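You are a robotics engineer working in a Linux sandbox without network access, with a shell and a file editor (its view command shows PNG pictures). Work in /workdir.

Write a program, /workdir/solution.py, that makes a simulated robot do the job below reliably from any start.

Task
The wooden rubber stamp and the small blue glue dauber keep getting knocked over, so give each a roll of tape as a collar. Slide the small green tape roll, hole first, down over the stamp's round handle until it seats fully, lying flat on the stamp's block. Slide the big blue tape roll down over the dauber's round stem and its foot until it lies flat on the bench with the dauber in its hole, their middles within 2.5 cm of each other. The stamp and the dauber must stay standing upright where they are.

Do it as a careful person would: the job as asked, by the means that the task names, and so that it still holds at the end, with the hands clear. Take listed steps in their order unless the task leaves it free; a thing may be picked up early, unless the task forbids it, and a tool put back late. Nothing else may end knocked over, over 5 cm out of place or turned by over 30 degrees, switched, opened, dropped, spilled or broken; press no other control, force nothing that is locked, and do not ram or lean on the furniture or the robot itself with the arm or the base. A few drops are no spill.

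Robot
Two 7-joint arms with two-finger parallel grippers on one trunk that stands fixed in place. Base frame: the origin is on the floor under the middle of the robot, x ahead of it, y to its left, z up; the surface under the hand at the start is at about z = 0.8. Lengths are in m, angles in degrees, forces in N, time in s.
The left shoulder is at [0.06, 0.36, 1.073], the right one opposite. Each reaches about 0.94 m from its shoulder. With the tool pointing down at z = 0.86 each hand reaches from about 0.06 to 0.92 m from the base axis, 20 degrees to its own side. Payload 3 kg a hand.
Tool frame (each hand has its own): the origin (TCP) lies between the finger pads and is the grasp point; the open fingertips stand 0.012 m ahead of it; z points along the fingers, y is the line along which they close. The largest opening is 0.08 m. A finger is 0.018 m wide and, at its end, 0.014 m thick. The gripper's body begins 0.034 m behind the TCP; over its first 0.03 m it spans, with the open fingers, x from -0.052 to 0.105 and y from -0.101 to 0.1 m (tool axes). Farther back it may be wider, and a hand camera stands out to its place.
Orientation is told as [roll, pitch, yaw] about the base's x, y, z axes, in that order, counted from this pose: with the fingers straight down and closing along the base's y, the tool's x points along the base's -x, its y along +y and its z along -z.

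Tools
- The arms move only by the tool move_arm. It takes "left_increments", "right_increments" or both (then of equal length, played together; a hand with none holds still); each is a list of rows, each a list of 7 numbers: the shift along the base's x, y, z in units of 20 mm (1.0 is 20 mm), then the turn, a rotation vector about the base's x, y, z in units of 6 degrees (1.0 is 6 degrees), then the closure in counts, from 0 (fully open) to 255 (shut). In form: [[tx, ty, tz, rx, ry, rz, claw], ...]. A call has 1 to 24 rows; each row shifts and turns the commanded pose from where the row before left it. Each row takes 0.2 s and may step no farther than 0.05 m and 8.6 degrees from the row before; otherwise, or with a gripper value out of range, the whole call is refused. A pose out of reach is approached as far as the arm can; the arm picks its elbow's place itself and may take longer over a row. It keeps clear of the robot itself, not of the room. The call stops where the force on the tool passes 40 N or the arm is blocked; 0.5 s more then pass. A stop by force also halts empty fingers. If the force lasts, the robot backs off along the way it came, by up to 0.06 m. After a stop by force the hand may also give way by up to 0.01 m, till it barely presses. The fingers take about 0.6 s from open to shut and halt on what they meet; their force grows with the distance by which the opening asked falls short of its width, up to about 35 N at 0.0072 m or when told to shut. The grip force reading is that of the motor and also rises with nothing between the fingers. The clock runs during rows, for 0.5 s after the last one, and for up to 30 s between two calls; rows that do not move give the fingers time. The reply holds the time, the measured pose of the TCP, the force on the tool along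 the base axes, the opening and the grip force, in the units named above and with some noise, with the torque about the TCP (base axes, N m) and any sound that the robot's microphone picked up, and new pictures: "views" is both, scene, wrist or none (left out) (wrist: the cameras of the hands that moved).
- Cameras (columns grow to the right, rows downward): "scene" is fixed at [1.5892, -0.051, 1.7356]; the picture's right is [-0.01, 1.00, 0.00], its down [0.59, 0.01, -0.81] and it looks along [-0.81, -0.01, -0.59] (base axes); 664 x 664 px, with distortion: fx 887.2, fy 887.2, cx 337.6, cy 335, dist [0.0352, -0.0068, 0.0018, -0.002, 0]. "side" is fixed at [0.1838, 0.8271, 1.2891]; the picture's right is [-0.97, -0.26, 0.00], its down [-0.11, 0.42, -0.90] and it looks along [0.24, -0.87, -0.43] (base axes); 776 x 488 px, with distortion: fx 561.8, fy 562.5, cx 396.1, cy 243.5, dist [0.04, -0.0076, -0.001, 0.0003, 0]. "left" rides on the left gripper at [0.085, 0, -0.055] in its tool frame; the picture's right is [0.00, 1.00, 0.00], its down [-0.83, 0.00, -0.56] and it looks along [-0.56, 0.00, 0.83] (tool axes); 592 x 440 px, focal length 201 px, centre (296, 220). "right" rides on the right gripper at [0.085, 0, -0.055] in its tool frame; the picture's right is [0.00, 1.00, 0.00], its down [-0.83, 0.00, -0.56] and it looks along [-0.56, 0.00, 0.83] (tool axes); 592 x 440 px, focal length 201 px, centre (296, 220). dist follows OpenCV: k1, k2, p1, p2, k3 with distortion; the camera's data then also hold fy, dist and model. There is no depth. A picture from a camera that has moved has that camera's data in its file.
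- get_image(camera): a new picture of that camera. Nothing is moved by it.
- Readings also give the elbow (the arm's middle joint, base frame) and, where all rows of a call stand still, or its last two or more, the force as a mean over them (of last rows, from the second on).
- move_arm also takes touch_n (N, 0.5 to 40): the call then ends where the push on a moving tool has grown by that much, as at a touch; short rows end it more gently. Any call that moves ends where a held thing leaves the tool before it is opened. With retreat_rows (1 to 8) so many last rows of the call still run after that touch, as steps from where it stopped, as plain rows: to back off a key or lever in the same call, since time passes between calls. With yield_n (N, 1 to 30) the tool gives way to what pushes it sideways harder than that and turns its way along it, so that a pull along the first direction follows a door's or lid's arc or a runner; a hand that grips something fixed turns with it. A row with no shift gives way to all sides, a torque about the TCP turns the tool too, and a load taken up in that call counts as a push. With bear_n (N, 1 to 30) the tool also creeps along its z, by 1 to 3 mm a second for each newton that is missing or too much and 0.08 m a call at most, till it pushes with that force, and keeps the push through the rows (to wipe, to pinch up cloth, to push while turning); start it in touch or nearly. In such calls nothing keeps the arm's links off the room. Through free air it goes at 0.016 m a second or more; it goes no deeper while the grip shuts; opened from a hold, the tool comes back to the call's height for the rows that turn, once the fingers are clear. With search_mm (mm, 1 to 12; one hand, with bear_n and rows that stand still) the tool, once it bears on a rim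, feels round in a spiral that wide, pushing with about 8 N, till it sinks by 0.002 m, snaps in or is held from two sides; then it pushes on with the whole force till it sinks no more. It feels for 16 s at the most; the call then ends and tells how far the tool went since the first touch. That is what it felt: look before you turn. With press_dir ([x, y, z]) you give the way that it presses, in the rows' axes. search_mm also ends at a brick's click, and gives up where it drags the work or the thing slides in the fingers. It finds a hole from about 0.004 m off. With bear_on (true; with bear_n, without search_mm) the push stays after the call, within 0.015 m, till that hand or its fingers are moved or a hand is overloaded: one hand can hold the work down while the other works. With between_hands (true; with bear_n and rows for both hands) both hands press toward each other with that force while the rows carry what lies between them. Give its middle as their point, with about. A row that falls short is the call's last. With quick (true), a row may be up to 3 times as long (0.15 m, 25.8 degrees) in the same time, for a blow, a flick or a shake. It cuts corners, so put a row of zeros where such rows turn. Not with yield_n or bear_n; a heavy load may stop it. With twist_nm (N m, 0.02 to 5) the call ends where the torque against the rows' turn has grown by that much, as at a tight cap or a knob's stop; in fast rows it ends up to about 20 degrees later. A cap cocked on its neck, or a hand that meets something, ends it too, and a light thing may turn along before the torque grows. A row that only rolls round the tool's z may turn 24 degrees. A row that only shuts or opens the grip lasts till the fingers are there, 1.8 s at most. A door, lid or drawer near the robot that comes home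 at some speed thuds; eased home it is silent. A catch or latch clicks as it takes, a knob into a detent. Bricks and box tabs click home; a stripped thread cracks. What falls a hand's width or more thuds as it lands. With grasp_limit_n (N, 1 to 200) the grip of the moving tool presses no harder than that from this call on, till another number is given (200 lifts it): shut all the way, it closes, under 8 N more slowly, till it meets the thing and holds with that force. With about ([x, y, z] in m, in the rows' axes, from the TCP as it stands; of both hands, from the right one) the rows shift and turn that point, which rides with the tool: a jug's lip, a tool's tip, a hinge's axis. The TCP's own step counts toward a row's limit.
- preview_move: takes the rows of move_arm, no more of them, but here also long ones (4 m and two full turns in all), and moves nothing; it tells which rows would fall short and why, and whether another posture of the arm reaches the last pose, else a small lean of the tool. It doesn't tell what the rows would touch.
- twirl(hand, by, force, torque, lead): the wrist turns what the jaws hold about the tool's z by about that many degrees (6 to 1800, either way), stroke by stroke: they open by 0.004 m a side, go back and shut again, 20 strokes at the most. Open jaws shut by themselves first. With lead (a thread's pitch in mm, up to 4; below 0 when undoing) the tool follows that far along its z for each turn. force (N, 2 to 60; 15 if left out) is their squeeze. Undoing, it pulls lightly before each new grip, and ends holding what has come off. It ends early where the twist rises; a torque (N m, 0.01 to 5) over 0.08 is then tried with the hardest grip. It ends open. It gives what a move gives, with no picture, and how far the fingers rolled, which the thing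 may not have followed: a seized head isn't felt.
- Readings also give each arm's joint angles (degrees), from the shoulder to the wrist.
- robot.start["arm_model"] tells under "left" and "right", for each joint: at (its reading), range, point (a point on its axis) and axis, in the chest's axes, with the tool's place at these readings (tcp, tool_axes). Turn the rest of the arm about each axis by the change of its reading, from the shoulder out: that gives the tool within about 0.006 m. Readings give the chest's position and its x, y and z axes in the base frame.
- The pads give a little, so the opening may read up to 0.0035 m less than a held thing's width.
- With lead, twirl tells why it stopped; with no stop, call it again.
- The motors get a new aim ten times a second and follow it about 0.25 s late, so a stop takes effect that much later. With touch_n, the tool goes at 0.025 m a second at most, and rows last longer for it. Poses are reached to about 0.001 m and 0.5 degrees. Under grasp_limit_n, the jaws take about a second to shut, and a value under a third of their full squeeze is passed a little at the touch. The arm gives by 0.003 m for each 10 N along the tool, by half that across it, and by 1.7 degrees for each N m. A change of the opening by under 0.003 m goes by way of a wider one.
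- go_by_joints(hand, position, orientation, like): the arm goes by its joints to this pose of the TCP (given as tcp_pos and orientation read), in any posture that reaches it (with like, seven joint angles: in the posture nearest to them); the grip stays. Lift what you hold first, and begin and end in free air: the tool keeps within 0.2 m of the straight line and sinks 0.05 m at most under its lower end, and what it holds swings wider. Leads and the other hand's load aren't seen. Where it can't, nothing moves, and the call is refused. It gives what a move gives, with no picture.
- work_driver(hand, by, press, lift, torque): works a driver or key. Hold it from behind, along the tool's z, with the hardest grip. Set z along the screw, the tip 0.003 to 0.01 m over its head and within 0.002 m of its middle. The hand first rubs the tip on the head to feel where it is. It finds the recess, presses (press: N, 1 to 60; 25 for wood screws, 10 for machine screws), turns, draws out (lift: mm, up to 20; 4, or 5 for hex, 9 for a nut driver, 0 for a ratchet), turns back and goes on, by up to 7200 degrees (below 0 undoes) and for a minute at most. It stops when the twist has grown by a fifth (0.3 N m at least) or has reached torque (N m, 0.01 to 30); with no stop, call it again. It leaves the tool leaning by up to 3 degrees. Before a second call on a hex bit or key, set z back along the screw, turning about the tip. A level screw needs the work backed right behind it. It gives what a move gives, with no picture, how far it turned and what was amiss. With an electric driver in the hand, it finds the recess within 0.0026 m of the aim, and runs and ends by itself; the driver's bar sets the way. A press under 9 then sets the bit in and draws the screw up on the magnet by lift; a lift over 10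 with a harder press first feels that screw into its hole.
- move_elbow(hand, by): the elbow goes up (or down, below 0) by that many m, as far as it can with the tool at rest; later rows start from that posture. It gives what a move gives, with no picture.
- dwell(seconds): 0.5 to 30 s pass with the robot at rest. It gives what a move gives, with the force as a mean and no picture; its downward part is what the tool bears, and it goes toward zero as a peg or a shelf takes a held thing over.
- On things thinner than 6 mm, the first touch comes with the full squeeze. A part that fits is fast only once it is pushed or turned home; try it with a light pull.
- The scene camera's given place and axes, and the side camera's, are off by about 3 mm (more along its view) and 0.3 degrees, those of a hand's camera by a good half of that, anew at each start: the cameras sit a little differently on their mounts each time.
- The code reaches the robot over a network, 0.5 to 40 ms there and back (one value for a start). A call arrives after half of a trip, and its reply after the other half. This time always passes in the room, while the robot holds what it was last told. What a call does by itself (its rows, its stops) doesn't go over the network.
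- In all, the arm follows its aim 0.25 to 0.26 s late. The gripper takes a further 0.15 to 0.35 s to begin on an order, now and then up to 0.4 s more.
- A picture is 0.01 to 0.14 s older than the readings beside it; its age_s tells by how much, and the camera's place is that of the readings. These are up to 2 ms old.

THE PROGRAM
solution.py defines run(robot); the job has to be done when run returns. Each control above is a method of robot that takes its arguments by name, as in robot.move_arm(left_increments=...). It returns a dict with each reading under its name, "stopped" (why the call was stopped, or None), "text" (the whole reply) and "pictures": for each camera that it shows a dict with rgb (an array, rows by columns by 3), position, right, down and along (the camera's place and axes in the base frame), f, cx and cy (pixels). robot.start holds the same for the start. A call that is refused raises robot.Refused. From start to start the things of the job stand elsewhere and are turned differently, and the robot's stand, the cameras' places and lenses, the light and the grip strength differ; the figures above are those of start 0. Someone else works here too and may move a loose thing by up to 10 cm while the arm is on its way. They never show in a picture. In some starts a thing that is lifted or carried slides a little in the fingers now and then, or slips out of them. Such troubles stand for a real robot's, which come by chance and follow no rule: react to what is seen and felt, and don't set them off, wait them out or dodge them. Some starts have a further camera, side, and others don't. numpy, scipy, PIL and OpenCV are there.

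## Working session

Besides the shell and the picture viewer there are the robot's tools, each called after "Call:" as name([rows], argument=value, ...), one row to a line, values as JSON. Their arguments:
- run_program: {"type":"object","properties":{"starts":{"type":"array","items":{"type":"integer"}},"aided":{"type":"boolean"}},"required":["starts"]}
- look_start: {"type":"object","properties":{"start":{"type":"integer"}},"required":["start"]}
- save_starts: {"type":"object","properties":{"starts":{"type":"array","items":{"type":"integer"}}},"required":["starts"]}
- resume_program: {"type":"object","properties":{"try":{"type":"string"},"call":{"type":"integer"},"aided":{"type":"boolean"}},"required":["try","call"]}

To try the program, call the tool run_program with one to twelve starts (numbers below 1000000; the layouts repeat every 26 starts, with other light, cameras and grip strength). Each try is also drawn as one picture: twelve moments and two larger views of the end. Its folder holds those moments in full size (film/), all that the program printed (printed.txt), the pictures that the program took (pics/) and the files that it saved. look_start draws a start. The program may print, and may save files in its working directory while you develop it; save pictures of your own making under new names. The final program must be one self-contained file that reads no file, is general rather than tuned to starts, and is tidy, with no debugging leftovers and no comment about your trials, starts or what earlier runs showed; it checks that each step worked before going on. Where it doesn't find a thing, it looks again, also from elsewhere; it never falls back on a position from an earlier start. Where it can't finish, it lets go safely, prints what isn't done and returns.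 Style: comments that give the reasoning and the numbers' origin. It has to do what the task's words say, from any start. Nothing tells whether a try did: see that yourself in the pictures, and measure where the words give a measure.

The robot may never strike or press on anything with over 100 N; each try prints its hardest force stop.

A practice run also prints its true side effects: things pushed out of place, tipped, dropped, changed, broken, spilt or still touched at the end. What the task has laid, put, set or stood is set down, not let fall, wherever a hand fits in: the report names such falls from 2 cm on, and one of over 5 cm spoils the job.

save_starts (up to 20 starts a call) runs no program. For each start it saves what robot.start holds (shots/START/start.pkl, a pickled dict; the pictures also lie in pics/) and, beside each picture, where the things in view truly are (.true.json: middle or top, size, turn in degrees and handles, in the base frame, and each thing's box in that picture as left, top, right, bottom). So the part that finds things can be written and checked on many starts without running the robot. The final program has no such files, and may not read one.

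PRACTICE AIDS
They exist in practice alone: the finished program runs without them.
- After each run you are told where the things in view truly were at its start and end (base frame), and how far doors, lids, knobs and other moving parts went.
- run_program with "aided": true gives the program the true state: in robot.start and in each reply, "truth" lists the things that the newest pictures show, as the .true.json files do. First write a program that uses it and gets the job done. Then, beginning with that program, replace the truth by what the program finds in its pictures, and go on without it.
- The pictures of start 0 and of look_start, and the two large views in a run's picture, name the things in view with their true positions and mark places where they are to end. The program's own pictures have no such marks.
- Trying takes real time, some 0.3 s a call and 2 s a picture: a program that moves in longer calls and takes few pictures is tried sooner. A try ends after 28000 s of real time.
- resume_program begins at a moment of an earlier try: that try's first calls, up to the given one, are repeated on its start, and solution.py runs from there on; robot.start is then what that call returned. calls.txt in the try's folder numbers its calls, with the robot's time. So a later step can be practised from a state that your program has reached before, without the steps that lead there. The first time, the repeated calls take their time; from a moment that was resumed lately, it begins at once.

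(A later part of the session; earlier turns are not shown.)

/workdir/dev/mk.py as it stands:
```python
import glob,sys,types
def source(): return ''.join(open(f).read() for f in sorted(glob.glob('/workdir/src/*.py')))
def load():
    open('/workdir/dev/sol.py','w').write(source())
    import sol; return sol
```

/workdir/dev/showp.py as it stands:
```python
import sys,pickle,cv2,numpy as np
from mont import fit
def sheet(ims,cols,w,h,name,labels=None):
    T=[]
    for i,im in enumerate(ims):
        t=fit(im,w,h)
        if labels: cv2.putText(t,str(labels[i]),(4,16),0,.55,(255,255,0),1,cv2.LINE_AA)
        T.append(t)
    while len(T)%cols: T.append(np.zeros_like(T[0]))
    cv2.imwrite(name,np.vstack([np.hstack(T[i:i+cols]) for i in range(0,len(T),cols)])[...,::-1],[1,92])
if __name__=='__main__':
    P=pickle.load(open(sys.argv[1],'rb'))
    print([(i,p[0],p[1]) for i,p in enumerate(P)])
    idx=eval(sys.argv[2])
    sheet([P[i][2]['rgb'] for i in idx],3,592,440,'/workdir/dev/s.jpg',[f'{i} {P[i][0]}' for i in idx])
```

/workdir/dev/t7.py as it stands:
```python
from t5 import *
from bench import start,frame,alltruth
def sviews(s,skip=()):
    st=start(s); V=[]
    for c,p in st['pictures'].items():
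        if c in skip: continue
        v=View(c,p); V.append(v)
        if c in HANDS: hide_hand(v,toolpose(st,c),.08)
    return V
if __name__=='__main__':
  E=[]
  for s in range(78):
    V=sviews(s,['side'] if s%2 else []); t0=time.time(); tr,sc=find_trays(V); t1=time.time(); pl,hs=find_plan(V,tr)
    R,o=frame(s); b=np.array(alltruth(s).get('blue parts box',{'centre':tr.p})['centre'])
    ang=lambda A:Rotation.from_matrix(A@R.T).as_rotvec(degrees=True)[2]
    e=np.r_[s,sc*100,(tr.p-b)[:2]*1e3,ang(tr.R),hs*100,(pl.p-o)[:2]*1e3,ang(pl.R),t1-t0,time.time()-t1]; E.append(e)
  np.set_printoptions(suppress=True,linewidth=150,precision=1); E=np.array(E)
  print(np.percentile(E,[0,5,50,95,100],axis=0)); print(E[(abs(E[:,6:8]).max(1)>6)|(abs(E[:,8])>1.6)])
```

Call:
run_program(starts=[0,20,22,18,7,3])

```text
start 0: the program ran to its end; ended at 185 s after 86 calls; force stops 0; side effects: none; picture: runs/010_start0/film.png
truly, at the start (base frame, m): insulating tape middle [0.525, -0.312, 0.809], turned -166.0 degrees; rubber stamp middle [0.816, -0.335, 0.839], turned 179.0 degrees; masking tape middle [0.431, 0.301, 0.812], turned 124.0 degrees; steel bench top top [0.688, -0.075, 0.8], turned -90.0 degrees; cork pad middle [0.631, 0.115, 0.811], turned -90.0 degrees; cork pad middle [0.632, 0.113, 0.808], turned -93.0 degrees; cork pad middle [0.631, 0.116, 0.805], turned -88.0 degrees; green cork tray middle [0.631, 0.115, 0.809], turned -90.0 degrees; pine blank middle [0.635, -0.038, 0.834], turned -89.0 degrees; pine blank middle [0.636, -0.036, 0.822], turned -90.0 degrees; press platen middle [0.701, -0.443, 0.946], slid to -0.0 (shut 0.0, open 0.07); grooved pine coaster middle [0.621, 0.255, 0.806], turned -82.0 degrees; pine blank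 middle [0.636, -0.038, 0.81], turned -88.0 degrees; sanding block middle [0.756, 0.24, 0.815], turned -80.0 degrees; green feed lever middle [0.863, 0.105, 0.883], turned to -25.0 degrees (shut -25.0, open 25.0); blue transfer lever middle [0.863, 0.045, 0.883], turned to -25.0 degrees (shut -25.0, open 25.0)
truly, at the end (base frame, m): insulating tape middle [0.814, -0.335, 0.826], turned 158.0 degrees; rubber stamp middle [0.816, -0.335, 0.839], turned 179.0 degrees; masking tape middle [0.423, -0.314, 0.812], turned 104.0 degrees; steel bench top top [0.688, -0.075, 0.8], turned -90.0 degrees
truly, parts that move: press platen slides from 0 (shut) to 70 (open) mm: -0 at the start, -0 to -0 on the way, -0 at the end; green feed lever turns from -25 (shut) to 25 (open) degrees: -25 at the start, -25 to -25 on the way, -25 at the end; blue transfer lever turns from -25 (shut) to 25 (open) degrees: -25 at the start, -25 to -25 on the way, -25 at the end; clamp pad slides from 0 (shut) to 30 (open) mm: -0 at the start, -0 to -0 on the way, -0 at the end; transfer pusher slides from 0 (shut) to 122 (open) mm: -0 at the start, -0 to -0 on the way, -0 at the end; fittings drawer slides from 0 (shut) to 340 (open) mm: 0 at the start, 0 to 0 on the way, 0 at the end; packing drawer slides from 0 (shut) to 340 (open) mm: 0 at the start, 0 to 0 on the way, 0 at the end; black vacuum lever turns from -25 (shut) to 25 (open) degrees: -25 at the start, -25 to -25 on the way, -25 at the end
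Setback: the green tape roll is not where it was seen.
Setback: the green tape roll is not where it was seen.
Setback: the blue tape roll has slipped out of the fingers.
Done: the green tape roll around the rubber stamp.
Done: the blue tape roll around the glue dauber.

start 20: the program ran to its end; ended at 566 s after 213 calls; force stops 0; side effects: none; picture: runs/010_start20/film.png
truly, at the start (base frame, m): insulating tape middle [0.407, -0.3, 0.809], turned 36.0 degrees; rubber stamp middle [0.787, -0.309, 0.839], turned 81.0 degrees; masking tape middle [0.428, 0.378, 0.812], turned -74.0 degrees; steel bench top top [0.738, -0.075, 0.8], turned -90.0 degrees; blue glue dauber middle [0.481, -0.287, 0.826], turned -90.0 degrees; press platen middle [0.751, -0.443, 0.946], slid to -0.0 (shut 0.0, open 0.07); pine blank middle [0.669, -0.009, 0.834], turned -89.0 degrees; pine blank middle [0.67, -0.007, 0.822], turned -90.0 degrees; pine blank middle [0.672, -0.124, 0.834], turned -88.0 degrees; pine blank middle [0.67, -0.009, 0.81], turned -88.0 degrees; clamp pad middle [0.627, -0.534, 0.83], slid to -0.0 (shut 0.0, open 0.03); pine blank middle [0.671, -0.124, 0.822], turned -88.0 degrees; blue parts box middle [0.67, -0.066, 0.822], turned -90.0 degrees; cork pad middle [0.665, 0.144, 0.811], turned -90.0 degrees; cork pad middle [0.666, 0.142, 0.808], turned -93.0 degrees; cork pad middle [0.665, 0.145, 0.805], turned -88.0 degrees
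truly, at the end (base frame, m): insulating tape middle [0.43, -0.124, 0.809], turned 52.0 degrees; rubber stamp middle [0.787, -0.309, 0.839], turned 81.0 degrees; masking tape middle [0.477, -0.281, 0.812], turned 165.0 degrees; steel bench top top [0.738, -0.075, 0.8], turned -90.0 degrees
truly, parts that move: press platen slides from 0 (shut) to 70 (open) mm: -0 at the start, -0 to -0 on the way, -0 at the end; clamp pad slides from 0 (shut) to 30 (open) mm: -0 at the start, -0 to -0 on the way, -0 at the end; fittings drawer slides from 0 (shut) to 340 (open) mm: 0 at the start, 0 to 0 on the way, 0 at the end; packing drawer slides from 0 (shut) to 340 (open) mm: 0 at the start, 0 to 0 on the way, 0 at the end; tools drawer slides from 0 (shut) to 340 (open) mm: 0 at the start, 0 to 0 on the way, 0 at the end; stock drawer slides from 0 (shut) to 340 (open) mm: 0 at the start, 0 to 0 on the way, 0 at the end
Setback: this grip leaves the hand no room over the rubber stamp.
Setback: this grip leaves the hand no room over the rubber stamp.
Setback: this grip leaves the hand no room over the rubber stamp.
Setback: this grip leaves the hand no room over the rubber stamp.
Setback: this grip leaves the hand no room over the rubber stamp.
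Setback: this grip leaves the hand no room over the rubber stamp.
Setback: this grip leaves the hand no room over the rubber stamp.
Setback: this grip leaves the hand no room over the rubber stamp.
Setback: this grip leaves the hand no room over the rubber stamp.
Setback: this grip leaves the hand no room over the rubber stamp.
Setback: this grip leaves the hand no room over the rubber stamp.
Setback: this grip leaves the hand no room over the rubber stamp.
NOT DONE: the green tape roll around the rubber stamp.
Done: the blue tape roll around the glue dauber.

start 22: the program ran to its end; ended at 138 s after 60 calls; force stops 0; side effects: none; picture: runs/010_start22/film.png
truly, at the start (base frame, m): insulating tape middle [0.502, -0.008, 0.809], turned 157.0 degrees; rubber stamp middle [0.584, -0.409, 0.839], turned 9.0 degrees; masking tape middle [0.405, 0.237, 0.812], turned 35.0 degrees; steel bench top top [0.738, 0.025, 0.8], turned -90.0 degrees; press platen middle [0.751, -0.343, 0.946], slid to -0.0 (shut 0.0, open 0.07); clamp pad middle [0.627, -0.434, 0.83], slid to -0.0 (shut 0.0, open 0.03); grooved pine coaster middle [0.769, -0.465, 0.864], turned -90.0 degrees; black suction head middle [0.753, -0.595, 0.885], turned -90.0 degrees; cork pad middle [0.665, 0.196, 0.811], turned -90.0 degrees; blue glue dauber middle [0.506, 0.087, 0.826], turned -90.0 degrees; cork pad middle [0.666, 0.194, 0.808], turned -93.0 degrees; cork pad middle [0.665, 0.197, 0.805], turned -88.0 degrees; green cork tray middle [0.665, 0.196, 0.809], turned -90.0 degrees; transfer pusher middle [0.781, -0.569, 0.873], slid to -0.0 (shut 0.0, open 0.122); pine blank middle [0.672, -0.072, 0.834], turned -88.0 degrees; grooved pine coaster middle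 [0.655, 0.336, 0.806], turned -82.0 degrees
truly, at the end (base frame, m): insulating tape middle [0.583, -0.41, 0.826], turned 150.0 degrees; rubber stamp middle [0.584, -0.409, 0.839], turned 9.0 degrees; masking tape middle [0.509, 0.08, 0.812], turned 16.0 degrees; steel bench top top [0.738, 0.025, 0.8], turned -90.0 degrees
truly, parts that move: press platen slides from 0 (shut) to 70 (open) mm: -0 at the start, -0 to -0 on the way, -0 at the end; clamp pad slides from 0 (shut) to 30 (open) mm: -0 at the start, -0 to -0 on the way, -0 at the end; transfer pusher slides from 0 (shut) to 122 (open) mm: -0 at the start, -0 to -0 on the way, -0 at the end; fittings drawer slides from 0 (shut) to 340 (open) mm: 0 at the start, 0 to 0 on the way, 0 at the end; packing drawer slides from 0 (shut) to 340 (open) mm: 0 at the start, 0 to 0 on the way, 0 at the end; tools drawer slides from 0 (shut) to 340 (open) mm: 0 at the start, 0 to 0 on the way, 0 at the end; stock drawer slides from 0 (shut) to 340 (open) mm: 0 at the start, 0 to 0 on the way, 0 at the end
Done: the green tape roll around the rubber stamp.
Done: the blue tape roll around the glue dauber.

start 18: the program ran to its end; ended at 261 s after 117 calls; force stops 0; side effects: none; picture: runs/010_start18/film.png
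truly, at the start (base frame, m): insulating tape middle [0.525, -0.172, 0.809], turned -64.0 degrees; rubber stamp middle [0.84, -0.079, 0.839], turned 145.0 degrees; masking tape middle [0.406, 0.361, 0.812], turned -90.0 degrees; steel bench top top [0.688, 0.125, 0.8], turned -90.0 degrees; press platen middle [0.701, -0.243, 0.946], slid to -0.0 (shut 0.0, open 0.07); clamp pad middle [0.577, -0.334, 0.83], slid to -0.0 (shut 0.0, open 0.03); cork pad middle [0.615, 0.348, 0.811], turned -90.0 degrees; cork pad middle [0.616, 0.346, 0.808], turned -93.0 degrees; grooved pine coaster middle [0.719, -0.365, 0.864], turned -90.0 degrees; pine blank middle [0.619, 0.195, 0.834], turned -89.0 degrees; cork pad middle [0.616, 0.349, 0.805], turned -88.0 degrees; green cork tray middle [0.615, 0.348, 0.809], turned -90.0 degrees; pine blank middle [0.62, 0.197, 0.822], turned -91.0 degrees; pine blank middle [0.62, 0.195, 0.81], turned -88.0 degrees; pine blank middle [0.622, 0.08, 0.834], turned -88.0 degrees; grooved pine coaster middle [0.605, 0.488, 0.806], turned -82.0 degrees
truly, at the end (base frame, m): insulating tape middle [0.839, -0.079, 0.826], turned -32.0 degrees; rubber stamp middle [0.84, -0.079, 0.839], turned 145.0 degrees; masking tape middle [0.312, 0.1, 0.812], turned -128.0 degrees; steel bench top top [0.688, 0.125, 0.8], turned -90.0 degrees
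truly, parts that move: press platen slides from 0 (shut) to 70 (open) mm: -0 at the start, -0 to -0 on the way, -0 at the end; clamp pad slides from 0 (shut) to 30 (open) mm: -0 at the start, -0 to -0 on the way, -0 at the end; black vacuum lever turns from -25 (shut) to 25 (open) degrees: -25 at the start, -25 to -25 on the way, -25 at the end; fittings drawer slides from 0 (shut) to 340 (open) mm: 0 at the start, 0 to 0 on the way, 0 at the end; transfer pusher slides from 0 (shut) to 122 (open) mm: -0 at the start, -0 to -0 on the way, -0 at the end; packing drawer slides from 0 (shut) to 340 (open) mm: 0 at the start, 0 to 0 on the way, 0 at the end; yellow clamp lever turns from -25 (shut) to 25 (open) degrees: -25 at the start, -25 to -25 on the way, -25 at the end; red press lever turns from -25 (shut) to 25 (open) degrees: -25 at the start, -25 to -25 on the way, -25 at the end
Setback: the green tape roll has slipped out of the fingers.
Setback: the blue tape roll has slipped out of the fingers.
Setback: the blue tape roll has slipped out of the fingers.
Done: the green tape roll around the rubber stamp.
Done: the blue tape roll around the glue dauber.

start 7: the program ran to its end; ended at 119 s after 60 calls; force stops 0; side effects: none; picture: runs/010_start7/film.png
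truly, at the start (base frame, m): insulating tape middle [0.552, -0.466, 0.809], turned -170.0 degrees; rubber stamp middle [0.549, -0.248, 0.839], turned -73.0 degrees; masking tape middle [0.458, 0.161, 0.812], turned 4.0 degrees; steel bench top top [0.738, -0.025, 0.8], turned -90.0 degrees; blue glue dauber middle [0.517, -0.035, 0.826], turned -90.0 degrees; pine blank middle [0.669, 0.028, 0.834], turned -89.0 degrees; press platen middle [0.751, -0.393, 0.946], slid to -0.0 (shut 0.0, open 0.07); pine blank middle [0.67, 0.03, 0.822], turned -90.0 degrees; pine blank middle [0.67, 0.028, 0.81], turned -88.0 degrees; blue parts box middle [0.67, -0.029, 0.822], turned -90.0 degrees; pine blank middle [0.672, -0.087, 0.834], turned -88.0 degrees; pine blank middle [0.671, -0.087, 0.822], turned -88.0 degrees; clamp pad middle [0.627, -0.484, 0.83], slid to -0.0 (shut 0.0, open 0.03); pine blank middle [0.672, -0.087, 0.81], turned -90.0 degrees; cork pad middle [0.665, 0.181, 0.811], turned -90.0 degrees; cork pad middle [0.666, 0.179, 0.808], turned -93.0 degrees
truly, at the end (base frame, m): insulating tape middle [0.549, -0.249, 0.826], turned -151.0 degrees; rubber stamp middle [0.549, -0.248, 0.839], turned -73.0 degrees; masking tape middle [0.514, -0.042, 0.812], turned -22.0 degrees; steel bench top top [0.738, -0.025, 0.8], turned -90.0 degrees
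truly, parts that move: press platen slides from 0 (shut) to 70 (open) mm: -0 at the start, -0 to -0 on the way, -0 at the end; clamp pad slides from 0 (shut) to 30 (open) mm: -0 at the start, -0 to -0 on the way, -0 at the end; transfer pusher slides from 0 (shut) to 122 (open) mm: -0 at the start, -0 to -0 on the way, -0 at the end; fittings drawer slides from 0 (shut) to 340 (open) mm: 0 at the start, 0 to 0 on the way, 0 at the end; packing drawer slides from 0 (shut) to 340 (open) mm: 0 at the start, 0 to 0 on the way, 0 at the end; tools drawer slides from 0 (shut) to 340 (open) mm: 0 at the start, 0 to 0 on the way, 0 at the end
Done: the green tape roll around the rubber stamp.
Done: the blue tape roll around the glue dauber.

start 3: the program ran to its end; ended at 114 s after 57 calls; force stops 0; side effects: none; picture: runs/010_start3/film.png
truly, at the start (base frame, m): insulating tape middle [0.52, -0.216, 0.809], turned -105.0 degrees; rubber stamp middle [0.538, -0.125, 0.839], turned 157.0 degrees; masking tape middle [0.481, 0.19, 0.812], turned -110.0 degrees; steel bench top top [0.738, 0.025, 0.8], turned -90.0 degrees; press platen middle [0.751, -0.343, 0.946], slid to -0.0 (shut 0.0, open 0.07); blue glue dauber middle [0.506, 0.058, 0.826], turned -90.0 degrees; cork pad middle [0.665, 0.197, 0.811], turned -90.0 degrees; cork pad middle [0.666, 0.195, 0.808], turned -93.0 degrees; cork pad middle [0.665, 0.198, 0.805], turned -88.0 degrees; green cork tray middle [0.665, 0.197, 0.809], turned -90.0 degrees; pine blank middle [0.669, 0.044, 0.834], turned -89.0 degrees; clamp pad middle [0.627, -0.434, 0.83], slid to -0.0 (shut 0.0, open 0.03); pine blank middle [0.672, -0.071, 0.834], turned -88.0 degrees; pine blank middle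 [0.67, 0.046, 0.822], turned -91.0 degrees; pine blank middle [0.671, -0.071, 0.822], turned -88.0 degrees; pine blank middle [0.67, 0.044, 0.81], turned -88.0 degrees
truly, at the end (base frame, m): insulating tape middle [0.538, -0.125, 0.826], turned -118.0 degrees; rubber stamp middle [0.538, -0.125, 0.839], turned 157.0 degrees; masking tape middle [0.499, 0.06, 0.812], turned -154.0 degrees; steel bench top top [0.738, 0.025, 0.8], turned -90.0 degrees
truly, parts that move: press platen slides from 0 (shut) to 70 (open) mm: -0 at the start, -0 to -0 on the way, -0 at the end; clamp pad slides from 0 (shut) to 30 (open) mm: -0 at the start, -0 to -0 on the way, -0 at the end; fittings drawer slides from 0 (shut) to 340 (open) mm: 0 at the start, 0 to 0 on the way, 0 at the end; tools drawer slides from 0 (shut) to 340 (open) mm: 0 at the start, 0 to 0 on the way, 0 at the end
Done: the green tape roll around the rubber stamp.
Done: the blue tape roll around the glue dauber.
```

```bash
cd /workdir; cat > dev/lg.sh <<'EOF'
#!/bin/bash
# compact log: lg.sh run from to
sed -n "${2:-1},${3:-999}p" runs/$1/log.txt | grep -v ' route ' | sed 's/stopped in row \([0-9]*\) ([a-z]* hand): the force on the tool changed[^e]*ed;[a-z ]* err/TOUCH err/; s/(V[a-z0-9,V]*)//; s/, /,/g; s/-> None //; s/  */ /g' | cut -c1-${4:-170}
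EOF
chmod +x dev/lg.sh; dev/lg.sh 010_start20 1 36; echo; dev/lg.sh 010_start0 1 200
```

```text
 .find_trays (P[0.67,-0.07,0.8]/t0,0.4238)
 .find_plan (P[0.751,-0.444,0.8]/t0,4.406)
 .find green (P[0.4075,-0.3011,0.8]/t0,1.254)
 0.0 spot green (([0.0,0.0,1.0],0.8095)) -> True P[0.4075,-0.3011,0.8]/t0
 .find blue (P[0.4262,0.3817,0.7995]/t0,1.417)
 0.0 spot blue (([0.0,0.0,1.0],0.8125)) -> True P[0.4262,0.3817,0.7995]/t0
 .find rubber (P[0.786,-0.3128,0.8]/t0,1.174)
 0.0 spot rubber [6] -> True P[0.786,-0.3128,0.8]/t0 [3.9s]
 .find glue (P[0.4811,-0.2884,0.8]/t0,0.9762)
 0.0 spot glue [6] -> True P[0.4811,-0.2884,0.8]/t0 [2.0s]
 0.0 is_collared green rubber -> False P[0.4075,-0.3011,0.8]/t0
 0.0 choose_grip green rubber -> (Grip(right,35,0),159.6,2.138) [8.4s]
 21.9 move left [0.2,0.659,1.103,65.0,0.0,0.0] err[-0.5,0.9,-1.2] F[-0.8,-0.2,-0.1] o0.08 
 23.0 set_jaws right 0.08 o0.0801 0.0N F[-1.4,0.0,0.1]
 31.0 move right [0.405,-0.3,0.899,157.45,-0.002,35.002] err[0.1,-0.2,0.0] F[-0.8,-0.3,0.8] o0.0801 
 .confirm Vright4 green (P[0.4065,-0.2976,0.8025]/t0,0.9466)
 31.0 measure green Vright4 -> 0.004389 P[0.4065,-0.2976,0.8025]/t0
 34.8 move right ([0.404,-0.297,0.844,159.644,0.0,35.0]) err[-0.0,0.5,-0.2] F[0.0,0.5,-0.6] o0.0801 
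 .confirm Vright5 green (P[0.4066,-0.2975,0.8002]/t1,0.9484)
 34.8 measure green Vright5 -> 0.0001859 P[0.4066,-0.2975,0.8002]/t1
 36.9 move right ([0.404,-0.297,0.819,159.644,0.0,35.0]) err[0.1,0.5,-0.4] F[0.3,0.8,0.4] o0.0801 
 .confirm Vright6 green (P[0.4064,-0.2976,0.8]/t0,0.9533)
 36.9 measure green Vright6 -> 0.0002182 P[0.4064,-0.2976,0.8]/t0
 38.5 set_jaws right 0 o0.0609 34.9N F[0.4,-0.3,0.2]
 43.6 move right ([0.404,-0.297,0.899,159.742,0.082,35.2]) 0.005 err[-0.2,0.1,-0.6] F[-1.0,0.1,-0.7] o0.0609 
 .confirm Vright7 green (P[0.4068,-0.296,0.88]/t1,0.9571)
 43.6 see_hold -> Vright7 P[-0.0087,-0.0021,0.0163]/t144 P[0.4068,-0.296,0.88]/t1
 .plan (254.7,84.73,0)
 46.9 move right [0.426,-0.164,0.898,178.184,0.656,35.503] err[1.7,-0.6,1.7] F[-0.9,0.3,-0.2] o0.0609 
 53.7 move right ([0.426,-0.164,0.814,178.184,0.656,35.503]) -> TOUCH err[-1.2,0.8,4.4] F[0.0,0.1,-0.6] o0.0609 
 55.2 set_jaws right 0.07 o0.0701 0.1N F[-0.1,0.7,-0.1]
 60.3 move right ([0.425,-0.164,0.9,178.174,0.73,35.803]) 0.005 err[-0.1,-0.9,-1.6] F[0.1,-0.2,-0.5] o0.0701 
 60.3 put_down 

 .find_trays (P[0.64,-0.1,0.8]/t0,0.4169)
 .find_plan (P[0.7031,-0.4465,0.8]/t0,4.09)
 .find green (P[0.524,-0.3118,0.7999]/t0,1.162)
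 0.0 spot green (([0.0,0.0,1.0],0.8095)) -> True P[0.524,-0.3118,0.7999]/t0
 .find blue (P[0.4303,0.2992,0.7965]/t0,1.409)
 0.0 spot blue (([0.0,0.0,1.0],0.8125)) -> True P[0.4303,0.2992,0.7965]/t0
 .find rubber (P[0.8151,-0.3358,0.7999]/t0,1.176)
 0.0 spot rubber [6] -> True P[0.8151,-0.3358,0.7999]/t0 [4.8s]
 .find glue (P[0.4261,-0.3141,0.8001]/t0,1.13)
 0.0 spot glue [6] -> True P[0.4261,-0.3141,0.8001]/t0 [1.7s]
 0.0 is_collared green rubber -> False P[0.524,-0.3118,0.7999]/t0
 0.0 choose_grip green rubber -> (Grip(right,45,0),80.94,3.096) [7.4s]
 21.2 move left [0.2,0.659,1.103,65.0,0.0,0.0] err[0.7,0.0,-0.7] F[-0.6,0.3,-0.4] o0.0798 
 22.4 set_jaws right 0.08 o0.08 0.0N F[-0.1,-0.7,0.0]
 27.8 move right [0.524,-0.309,0.898,88.258,0.0,44.994] err[-0.1,0.0,-0.4] F[0.7,-0.2,0.1] o0.08 
 .confirm Vright4 green (P[0.5257,-0.3126,0.7992]/t3,0.9399)
 27.8 measure green Vright4 -> 0.00241 P[0.5257,-0.3126,0.7992]/t3
 31.7 move right ([0.526,-0.31,0.843,80.944,-0.0,45.0]) err[-0.2,-1.6,0.3] F[0.2,0.1,-0.2] o0.08 
 .confirm Vright5 green (P[0.5134,-0.2985,0.8]/t0,0)
 .find green (None,0)
 31.7 spot green (([0.0,0.0,1.0],0.8095),([0.0,0.0,1.0],0.8095)) -> False P[0.5257,-0.3126,0.8]/t0
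 31.7 measure green Vright5 -> EXC the green tape roll is not where it was seen P[0.5257,-0.3126,0.8]/t0
 .find green (P[0.5184,-0.2401,0.8]/t0,0.202)
 31.7 spot green (([0.0,0.0,1.0],0.8095)) -> False P[0.5257,-0.3126,0.8]/t0
 .find green (P[0.6285,0.147,0.8237]/t75,0.4)
 31.7 spot green [25] -> True P[0.6285,0.147,0.8237]/t75 [1.7s]
 31.7 locate green -> True [1.9s]
 31.7 is_collared green rubber -> False P[0.6285,0.147,0.8237]/t75
 31.7 choose_grip green rubber -> (Grip(left,55,0),-185.5,51.07) [1.2s]
 38.7 move right ([0.526,-0.311,0.898,80.871,-0.071,45.1]) 0.005 err[-0.3,1.5,0.3] F[0.4,-0.6,0.9] o0.08 
 46.7 move right [0.2,-0.659,1.103,-65.0,0.0,0.0] err[0.3,-0.6,-0.4] F[0.2,-0.7,0.3] o0.08 
 47.8 set_jaws left 0.08 o0.0798 0.0N F[0.4,-0.3,0.1]
 55.9 move left [0.628,0.163,0.912,-90.208,5.525,-20.125] err[-1.1,0.8,1.1] F[-0.6,-0.2,0.1] o0.0798 
 .confirm Vleft10 green (P[0.6455,0.1204,0.8237]/t75,0)
 .find green (P[0.521,-0.2262,0.7999]/t0,0.3166)
 55.9 spot green (([0.0,0.0,1.0],0.8095),([-0.9668,-0.003,0.2555],0.8262)) -> False P[0.6285,0.147,0.8237]/t75
 55.9 measure green Vleft10 -> EXC the green tape roll is not where it was seen P[0.6285,0.147,0.8237]/t75
 .find green (P[0.5158,-0.2266,0.7998]/t0,0.8798)
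 55.9 spot green (([0.0,0.0,1.0],0.8095)) -> True P[0.5158,-0.2266,0.7998]/t0
 55.9 locate green -> True 
 55.9 is_collared green rubber -> False P[0.5158,-0.2266,0.7998]/t0
 55.9 choose_grip green rubber -> (Grip(right,45,0),136.3,2.414) [8.7s]
 73.1 move left [0.2,0.659,1.103,65.0,0.0,0.0] err[-0.6,0.4,0.0] F[0.3,0.0,0.8] o0.0798 
 74.3 set_jaws right 0.08 o0.08 0.1N F[-0.1,-0.1,0.2]
 84.3 move right [0.514,-0.225,0.898,138.657,-0.01,44.999] err[-0.4,-0.5,-0.2] F[-0.2,0.0,0.6] o0.08 
 .confirm Vright15 green (P[0.5197,-0.2326,0.8013]/t3,0.9358)
 84.3 measure green Vright15 -> 0.007777 P[0.5197,-0.2326,0.8013]/t3
 88.1 move right ([0.518,-0.231,0.843,136.331,0.0,45.0]) err[-0.3,0.6,1.3] F[0.2,0.3,0.4] o0.08 
 .confirm Vright16 green (P[0.5201,-0.233,0.7993]/t1,0.9466)
 88.1 measure green Vright16 -> 0.0009763 P[0.5201,-0.233,0.7993]/t1
 90.3 move right ([0.518,-0.231,0.818,136.331,0.0,45.0]) err[0.6,-0.8,-1.2] F[0.0,-0.5,0.2] o0.08 
 .confirm Vright17 green (P[0.5199,-0.2328,0.8005]/t1,0.9556)
 90.3 measure green Vright17 -> 0.0005118 P[0.5199,-0.2328,0.8005]/t1
 91.9 set_jaws right 0 o0.0606 35.0N F[0.3,1.0,-0.8]
 97.1 move right ([0.518,-0.232,0.898,136.287,0.212,45.1]) 0.005 err[0.7,0.8,0.5] F[0.8,0.8,0.4] o0.0606 
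 .confirm Vright18 green (P[0.5222,-0.2316,0.8805]/t0,0.9567)
 97.1 see_hold -> Vright18 P[-0.0105,-0.0015,0.0145]/t135 P[0.5222,-0.2316,0.8805]/t0
 .plan (13.14,106.8,0.015)
 101.2 move right [0.792,-0.266,0.915,106.843,0.32,45.125] err[-0.5,0.4,-0.7] F[-0.3,-0.2,0.6] o0.0606 
 .confirm Vright19 green (P[0.7941,-0.2673,0.8973]/t1,0.9524)
 101.2 see_hold -> Vright19 P[-0.0105,-0.0014,0.0143]/t134 P[0.7941,-0.2673,0.8973]/t1
 .confirm Vright19 rubber (P[0.8168,-0.3357,0.8004]/t0,0.9183)
 101.2 measure rubber Vright19 -> 0.001821 P[0.8168,-0.3357,0.8004]/t0
 .plan (6.91,106.8,0)
 106.1 move right [0.815,-0.333,0.916,106.843,0.552,45.584] err[-0.5,-1.4,1.0] F[-0.2,0.1,0.5] o0.0606 
 .confirm Vright20 green (P[0.8163,-0.3371,0.8995]/t1,0.9434)
 106.1 see_hold -> Vright20 P[-0.0103,-0.0013,0.0142]/t135 P[0.8163,-0.3371,0.8995]/t1
 .glimpse Vright20 rubber 0.9535
 107.7 move right ([0.815,-0.333,0.901,106.843,-0.011,45.058]) err[0.4,-0.3,0.5] F[0.0,0.0,-1.3] o0.0606 
 .confirm Vright21 green (P[0.8173,-0.3356,0.8835]/t0,0.9403)
 107.7 see_hold -> Vright21 P[-0.0108,-0.0017,0.0143]/t135 P[0.8173,-0.3356,0.8835]/t0
 .glimpse Vright21 rubber 0.8652
 108.9 move right ([0.815,-0.334,0.893,106.843,0.241,45.213]) err[-0.4,0.9,-1.5] F[0.0,-0.1,-1.0] o0.0606 
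 .confirm Vright22 green (P[0.8163,-0.3349,0.8741]/t0,0.942)
 108.9 see_hold -> Vright22 P[-0.0106,-0.0015,0.0142]/t135 P[0.8163,-0.3349,0.8741]/t0
 .glimpse Vright22 rubber 0.9273
 110.0 move right ([0.815,-0.334,0.886,106.843,0.094,45.188]) err[0.9,-0.0,-0.2] F[-0.1,0.8,-0.6] o0.0606 
 115.3 move right ([0.815,-0.334,0.83,106.843,0.094,45.188]) -> TOUCH err[-1.3,-0.5,3.8] F[0.1,0.6,1.0] o0.0606 
 116.9 set_jaws right 0.07 o0.0706 0.1N F[0.4,0.4,1.1]
 122.2 move right ([0.814,-0.334,0.917,106.442,-0.141,45.1]) 0.005 err[0.4,0.0,0.3] F[0.1,-0.2,-0.6] o0.0706 
 .match Vright23 rubber (0.6421,P[0.8173,-0.3373,0.8004]/t0,1)
 .confirm Vright23 green (P[0.817,-0.3368,0.8186]/t7,0.9006)
 122.2 is_collared green rubber -> True P[0.817,-0.3368,0.8186]/t7
 122.2 is_collared blue glue -> False P[0.4303,0.2992,0.7965]/t0
 122.2 choose_grip blue glue -> (Grip(right,0,1),90.68,0.2657) [3.4s]
 127.2 set_jaws right 0.042 o0.0427 0.1N F[0.2,-0.5,0.7]
 133.8 move right [0.787,-0.284,0.987,105.218,-0.128,41.53] err[-0.3,-0.1,-0.8] F[1.1,-0.6,0.3] o0.0427 
 139.1 move right [0.477,0.3,0.899,90.934,0.025,-0.131] err[0.1,0.1,-0.2] F[-0.7,-0.1,-0.7] o0.0427 
 .confirm Vright24 blue (P[0.432,0.2999,0.7991]/t0,0.973)
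 139.1 measure blue Vright24 -> 0.003188 P[0.432,0.2999,0.7991]/t0
 142.8 move right ([0.479,0.301,0.848,90.681,0.0,0.0]) err[0.6,0.8,1.1] F[-0.1,0.2,-0.5] o0.0427 
 .confirm Vright25 blue (P[0.4325,0.3004,0.8004]/t0,0.9816)
 142.8 measure blue Vright25 -> 0.0007814 P[0.4325,0.3004,0.8004]/t0
 145.0 move right ([0.479,0.301,0.822,90.681,0.0,0.0]) err[0.9,-0.4,-0.5] F[-0.5,-1.0,-0.1] o0.0427 
 .confirm Vright26 blue (P[0.4323,0.3007,0.7999]/t0,0.9817)
 145.0 measure blue Vright26 -> 0.0003266 P[0.4323,0.3007,0.7999]/t0
 146.6 set_jaws right 0 o0.0183 34.6N F[-0.7,0.2,0.1]
 151.5 move right ([0.48,0.301,0.899,90.799,-0.3,-0.1]) 0.005 err[-0.8,-0.7,-0.5] F[-0.2,-0.3,-1.1] o0.0183 
 .confirm Vright27 blue (P[0.4342,0.2989,0.876]/t1,0.9775)
 151.5 see_hold -> Vright27 P[0.0004,0.0453,0.0221]/t179 P[0.4342,0.2989,0.876]/t1
 .plan (0.4689,61.16,0)
 157.3 move right [0.518,-0.255,0.895,61.159,-0.734,-0.056] err[-0.3,0.7,-0.3] F[-0.5,0.7,-1.3] o0.0154 
 .confirm Vright28 blue (P[0.4786,-0.2336,0.8654]/t1,0.9712)
 157.3 see_hold -> Vright28 P[0.001,0.0446,0.0286]/t179 P[0.4786,-0.2336,0.8654]/t1
 .confirm Vright28 glue (P[0.4278,-0.3152,0.8005]/t0,0.9394)
 157.3 measure glue Vright28 -> 0.002072 P[0.4278,-0.3152,0.8005]/t0
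 .plan (0.1135,61.16,0)
 164.3 move right [0.474,-0.339,0.901,61.159,0.018,1.208] err[1.4,-0.7,0.2] F[0.6,-0.7,-0.5] o0.0153 
 .confirm Vright29 blue (P[0.4362,-0.3187,0.8645]/t2,0.9535)
 164.3 see_hold -> Vright29 P[0.0002,0.0441,0.0367]/t178 P[0.4362,-0.3187,0.8645]/t2
 .glimpse Vright29 glue 0.9812
 165.6 move right ([0.474,-0.339,0.893,61.159,1.697,1.443]) err[-0.5,1.2,0.6] F[0.8,-0.1,-0.2] o0.0153 
 .confirm Vright30 blue (P[0.4336,-0.3175,0.858]/t0,0.968)
 165.6 see_hold -> Vright30 P[0.0006,0.0441,0.0366]/t178 P[0.4336,-0.3175,0.858]/t0
 .glimpse Vright30 glue 0.9979
 166.8 move right ([0.474,-0.339,0.885,61.159,1.672,1.382]) err[-0.2,-0.1,-0.1] F[0.3,0.0,-0.2] o0.0153 
 .confirm Vright31 blue (P[0.4336,-0.3187,0.8493]/t0,0.9701)
 166.8 see_hold -> Vright31 P[0.0008,0.0441,0.0368]/t178 P[0.4336,-0.3187,0.8493]/t0
 .glimpse Vright31 glue 0.9764
 167.8 move right ([0.474,-0.339,0.878,61.159,1.709,1.409]) err[-0.7,-0.4,-0.3] F[0.3,-0.7,-1.4] o0.0153 
 !! stopped in row 12 (right hand): the held thing left the tool; the commanded pose is now the measured one {'t': 170.6,'stopped in row 12 (right hand)': 'the held thing
 173.7 set_jaws right 0.026 o0.026 0.1N F[0.5,0.4,0.1]
 173.7 move right ([0.474,-0.339,0.832,61.159,1.709,1.409]) -> EXC the blue tape roll has slipped out of the fingers err[0.3,-0.7,8.7] F[0.5,0.4,0.1] o0.026 
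 .find blue (P[0.4234,-0.3152,0.8]/t0,1.054)
 173.7 spot blue (([0.0,0.0,1.0],0.8125)) -> True P[0.4234,-0.3152,0.8]/t0
 173.7 locate blue -> True 
 .match Vright36 glue (0.7676,P[0.428,-0.3144,0.8005]/t0,0.9994)
 .confirm Vright36 blue (P[0.4234,-0.3152,0.8]/t0,0.9751)
 173.7 is_collared blue glue -> True P[0.4234,-0.3152,0.8]/t0
 178.4 move right ([0.475,-0.339,0.901,61.147,1.699,1.801]) 0.005 err[-0.1,0.0,0.6] F[-0.2,0.4,-0.6] o0.026 
 184.6 move right [0.2,-0.659,1.103,-65.0,0.0,0.0] err[0.7,0.3,0.1] F[0.3,-0.4,0.3] o0.026 
 .match Vscene37 green (0.03731,P[0.8153,-0.3411,0.8186]/t7,1)
 .match Vright38 green (0,P[0.817,-0.3368,0.8186]/t7,0)
 .match Vleft39 green (0,P[0.817,-0.3368,0.8186]/t7,0)
 .match Vside40 green (0.6239,P[0.8105,-0.3239,0.8186]/t7,1)
 .match Vscene37 rubber (0.2673,P[0.8151,-0.3426,0.8004]/t0,1)
 .match Vright38 rubber (0,P[0.8168,-0.3357,0.8004]/t0,0)
 .match Vleft39 rubber (0,P[0.8168,-0.3357,0.8004]/t0,0)
 .match Vside40 rubber (0.3626,P[0.8079,-0.3232,0.8004]/t0,1)
 .match Vscene37 blue (0.8355,P[0.4206,-0.3223,0.8]/t0,1)
 .match Vscene37 glue (0.4168,P[0.4142,-0.324,0.8005]/t0,1)
```

```bash
cd /workdir; dev/lg.sh 010_start18 1 400 | grep -E 'see_hold|EXC|!!|set_jaws [a-z]* 0 |choose|is_coll|TOUCH|locate|spot|plan' | sed 's/P\[\([^]]*\)\]/\1/g' | cut -c1-140 | tail -n +6; cat runs/010_start18/calls.txt | grep -n -i -B1 -A1 'left the tool' | cut -c1-260
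```

```text
 0.0 is_collared green rubber -> False 0.5274,-0.1692,0.7993/t0
 0.0 choose_grip green rubber -> (Grip(left,35,0),-198.6,1.401) [7.5s]
 38.8 set_jaws left 0 o0.0594 31.2N F[0.7,0.5,-0.8]
 !! stopped in row 22 (left hand): the held thing left the tool; the commanded pose is now the measured one {'t': 43.6,'stopped in row 22 (l
 46.9 move left ([0.523,-0.171,0.898,-198.814,0.164,34.8]) 0.005 -> EXC the green tape roll has slipped out of the fingers err[0.0,-0.9,-7.5
 46.9 spot green (([0.0,0.0,1.0],0.8095)) -> True 0.524,-0.172,0.8006/t0
 46.9 locate green -> True 
 46.9 is_collared green rubber -> False 0.524,-0.172,0.8006/t0
 46.9 choose_grip green rubber -> (Grip(left,35,0),-258.9,0.6052) [8.7s]
 69.5 set_jaws left 0 o0.0592 30.8N F[-0.3,0.7,-0.1]
 74.7 see_hold -> Vleft14 -0.009,0.0002,0.0169/t145 0.5248,-0.1722,0.8794/t0
 .plan (5.126,-224.5,0)
 80.2 see_hold -> Vleft15 -0.0133,0.001,0.0188/t142 0.7843,-0.0281,0.8963/t3
 .plan (4.613,-226.5,0)
 85.8 see_hold -> Vleft16 -0.0134,0.0006,0.0187/t142 0.84,-0.0802,0.8969/t0
 87.2 see_hold -> Vleft17 -0.0135,0.001,0.0188/t142 0.8399,-0.0785,0.8832/t0
 88.4 see_hold -> Vleft18 -0.0131,0.0008,0.0187/t143 0.8398,-0.0799,0.8757/t0
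 95.2 move left ([0.839,-0.078,0.836,-226.456,0.056,37.35]) -> TOUCH err[0.2,-0.3,4.6] F[-0.2,0.1,0.4] o0.0594 
 101.9 is_collared green rubber -> True 0.8388,-0.0801,0.8189/t3
 101.9 is_collared blue glue -> False 0.4025,0.3579,0.8024/t1
 101.9 choose_grip blue glue -> (Grip(right,15,-1),169.5,0.7344) [3.5s]
 140.2 set_jaws right 0 o0.0174 30.8N F[0.6,0.2,-0.3]
 !! stopped in row 12 (right hand): the held thing left the tool; the commanded pose is now the measured one {'t': 142.9,'stopped in row 12 
 146.0 move right ([0.399,0.317,0.907,169.577,-0.29,14.8]) 0.005 -> EXC the blue tape roll has slipped out of the fingers err[-0.7,0.8,-53.1
 146.0 spot blue (([0.0,0.0,1.0],0.8125)) -> True 0.4092,0.3629,0.8002/t1
 146.0 locate blue -> True 
 146.0 is_collared blue glue -> False 0.4092,0.3629,0.8002/t1
 146.0 choose_grip blue glue -> (Grip(right,0,-1),154.2,0.07667) [3.5s]
 164.9 set_jaws right 0 o0.0179 31.5N F[0.2,-0.2,0.7]
 !! stopped in row 17 (right hand): the held thing left the tool; the commanded pose is now the measured one {'t': 168.8,'stopped in row 17 
 171.8 move right ([0.388,0.32,0.903,154.6,0.2,0.0]) 0.005 -> EXC the blue tape roll has slipped out of the fingers err[0.4,0.7,-23.3] F[0.0
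 171.8 spot blue (([0.0,0.0,1.0],0.8125)) -> True 0.4097,0.3615,0.7999/t0
 171.8 locate blue -> True 
 171.8 is_collared blue glue -> False 0.4097,0.3615,0.7999/t0
 171.8 choose_grip blue glue -> (Grip(right,0,-1),154.2,0.03766) [3.5s]
 188.3 set_jaws right 0 o0.0176 31.2N F[0.4,0.1,0.6]
 193.5 see_hold -> Vright37 0.002,-0.0473,0.0234/t180 0.4121,0.3602,0.8792/t0
 .plan (0.3357,124,0)
 197.4 see_hold -> Vright38 0.002,-0.0468,0.0234/t180 0.2589,0.1848,0.8708/t0
 .plan (0.124,124,0)
 204.4 see_hold -> Vright39 0.0021,-0.0469,0.0237/t180 0.3131,0.1,0.8721/t0
 206.0 see_hold -> Vright40 0.0017,-0.0467,0.0235/t180 0.3125,0.1011,0.8588/t0
 207.3 see_hold -> Vright41 0.0021,-0.0469,0.0237/t180 0.3123,0.1011,0.8484/t0
 213.0 move right ([0.272,0.076,0.82,123.97,-0.167,0.365]) -> TOUCH err[0.1,-0.3,3.3] F[0.0,-0.1,0.6] o0.0166 
 219.2 is_collared blue glue -> True 0.3125,0.1004,0.8/t0
 239.4 is_collared green rubber -> True 0.8405,-0.0793,0.8199/t6
 255.3 is_collared blue glue -> True 0.3109,0.0993,0.7991/t1
```

View /workdir/runs/010_start18/film.png

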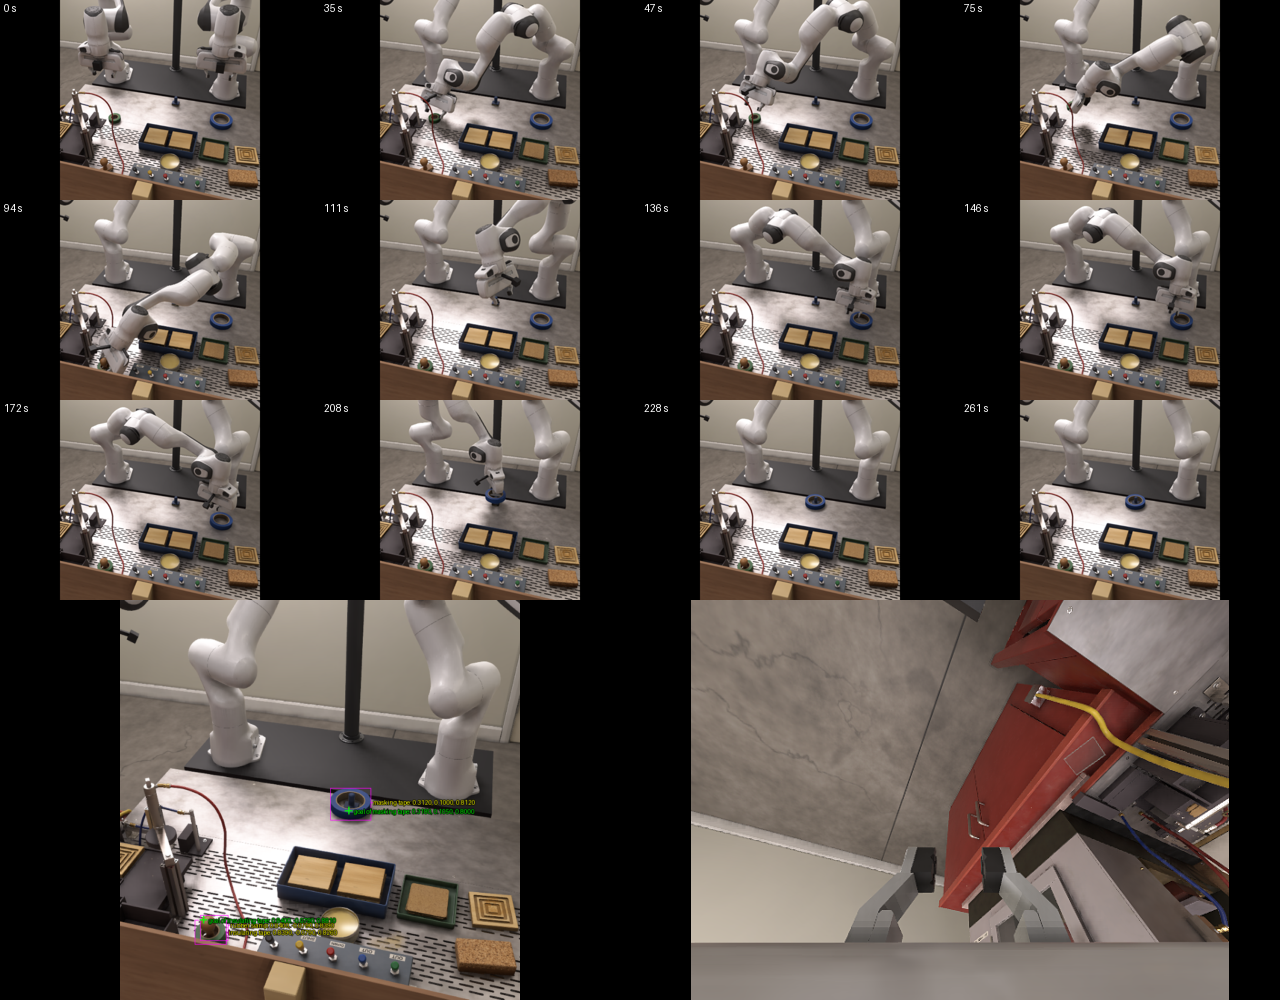

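```bash
cd /workdir; grep -h -B2 'is_collared.*True' runs/010_*/log.txt | grep -v '^--' | sed 's/, /,/g; s/  */ /g' | grep -v is_coll | paste - - | cut -c1-150; sed -n 1,30p dev/t5.py; sed -n 1,14p dev/ov.py
```

```text
 .match Vright23 rubber (0.6421,P[0.8173,-0.3373,0.8004]/t0,1)	 .confirm Vright23 green (P[0.817,-0.3368,0.8186]/t7,0.9006)
 .match Vright36 glue (0.7676,P[0.428,-0.3144,0.8005]/t0,0.9994)	 .confirm Vright36 blue (P[0.4234,-0.3152,0.8]/t0,0.9751)
 .match Vleft19 rubber (0.6906,P[0.8397,-0.0811,0.8006]/t0,1)	 .confirm Vleft19 green (P[0.8388,-0.0801,0.8189]/t3,0.9205)
 .match Vright42 glue (0.785,P[0.3188,0.1022,0.8003]/t0,1)	 .confirm Vright42 blue (P[0.3125,0.1004,0.8]/t0,0.9652)
 .match Vright47 rubber (0.6464,P[0.8415,-0.0799,0.8006]/t0,1)	 .confirm Vright47 green (P[0.8405,-0.0793,0.8199]/t6,0.8453)
 .match Vleft48 glue (0.7805,P[0.3179,0.1036,0.8003]/t0,1)	 .confirm Vleft48 blue (P[0.3109,0.0993,0.7991]/t1,0.9452)
 .match Vright60 glue (0.7519,P[0.4835,-0.289,0.7998]/t0,1)	 .confirm Vright60 blue (P[0.4798,-0.2813,0.7999]/t1,0.9571)
 .match Vright12 rubber (0.6824,P[0.5872,-0.409,0.8003]/t0,1)	 .confirm Vright12 green (P[0.5846,-0.4116,0.8182]/t8,0.9121)
 .match Vleft21 glue (0.7526,P[0.5043,0.0885,0.8002]/t0,1)	 .confirm Vleft21 blue (P[0.5086,0.0821,0.7997]/t0,0.9703)
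 .match Vleft12 rubber (0.6506,P[0.5385,-0.1259,0.8003]/t0,1)	 .confirm Vleft12 green (P[0.5374,-0.1267,0.8166]/t2,0.9494)
 .match Vleft21 glue (0.7361,P[0.5062,0.0585,0.8002]/t0,1)	 .confirm Vleft21 blue (P[0.5,0.0589,0.7998]/t0,0.9524)
 .match Vright12 rubber (0.6597,P[0.5505,-0.2447,0.8004]/t0,1)	 .confirm Vright12 green (P[0.5507,-0.2467,0.818]/t3,0.9339)
 .match Vright21 glue (0.8388,P[0.5134,-0.034,0.8007]/t0,1)	 .confirm Vright21 blue (P[0.5116,-0.0415,0.8]/t0,0.9325)
from mk import *; S=load()
from sol import *
import pickle,time
from showp import sheet
NM={'insulating tape':GREEN,'masking tape':BLUE,'rubber stamp':STAMP,'blue glue dauber':DAUBER}
def toolpose(r,h): return Pose(r[h+'_tcp_pos'],turn('xyz',r[h+'_orientation'])@np.diag([-1,1,-1]))
def over(v,th,pose,half=.07,out=300):
    im=(v.rgb*(.6+.4*v.free[...,None])).astype('u1'); at,sc=v.project(pose(th.middle)); s=out/(2*half*sc)
    im=cv2.warpAffine(im,np.array([[s,0,out/2-s*at[0]],[0,s,out/2-s*at[1]]]),(out,out),flags=cv2.INTER_CUBIC)
    for p in outline(v,th,pose)[1]: cv2.circle(im,tuple(np.round(((p-at)*s+out/2)*16).astype(int).tolist()),12,(255,0,255),-1,cv2.LINE_AA,4)
    return im
if __name__=='__main__':
  rng=np.random.default_rng(0); ims=[];lab=[]
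  want=sys.argv[1]
  for f in ['003_start2','007_start5','007_start31','007_start57','007_start83']:
    for i,(tag,c,pic,r) in enumerate(pickle.load(open(f'runs/{f}/pics.pkl','rb'))):
        if c not in HANDS: continue
        v=None
        for t in r['truth']:
            if t['name'] not in NM or want not in t['name']: continue
            th=NM[t['name']]; true=Pose(np.array(t['centre'])-th.middle,turn('z',t['yaw']))
            d=norm(pic['position']-true.p)
            if d>.27: continue
            if v is None: v=View(c,pic); hide_hand(v,toolpose(r,c),r[c+'_opening'])
            t0=time.time()
            p,q=fit([v],th,Pose(true.p+[*rng.normal(0,.003,2),0],turn('z',t['yaw']+10)),*( (.01,5) if th.hole else ()))
            print(f[9:],i,tag,round(d,2),((p.p-true.p)*1e3).round(1),'tilt',round(p.tilt),t['tilt'],'q',round(q,2),'m',round(match(v,th,p,.001)[0],2))
            ims.append(over(v,th,p,th.radius*1.7,240)); lab.append(f'{f[9:]} {i} {q:.2f}')
  sheet(ims[:40],8,240,240,'dev/s.jpg',lab)
from t7 import *
def wire(v,im,B,S=1,off=(0,0),col=(0,255,255)):
    def line(a,b):
        uv,sc=v.project(np.linspace(a,b,30)); uv=(uv[sc>0]-off+.5)*S-.5
        if len(uv)>1: cv2.polylines(im,[np.round(uv*16).astype(np.int32)],False,col,1,cv2.LINE_AA,4)
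    for s in B:
        if s.corner:
            line(s.pose(-UP*s.half[2]),s.pose(UP*s.half[2]))
            if s.corner>.004:
              for z in (-1,1):
                C=s.pose(turned_part((s.corner,z*s.half[2]))[::4])
                for a,b in zip(C,np.roll(C,1,0)): line(a,b)
        else:
            C=s.pose(box_part(*[(-h,h) for h in s.half]))
```

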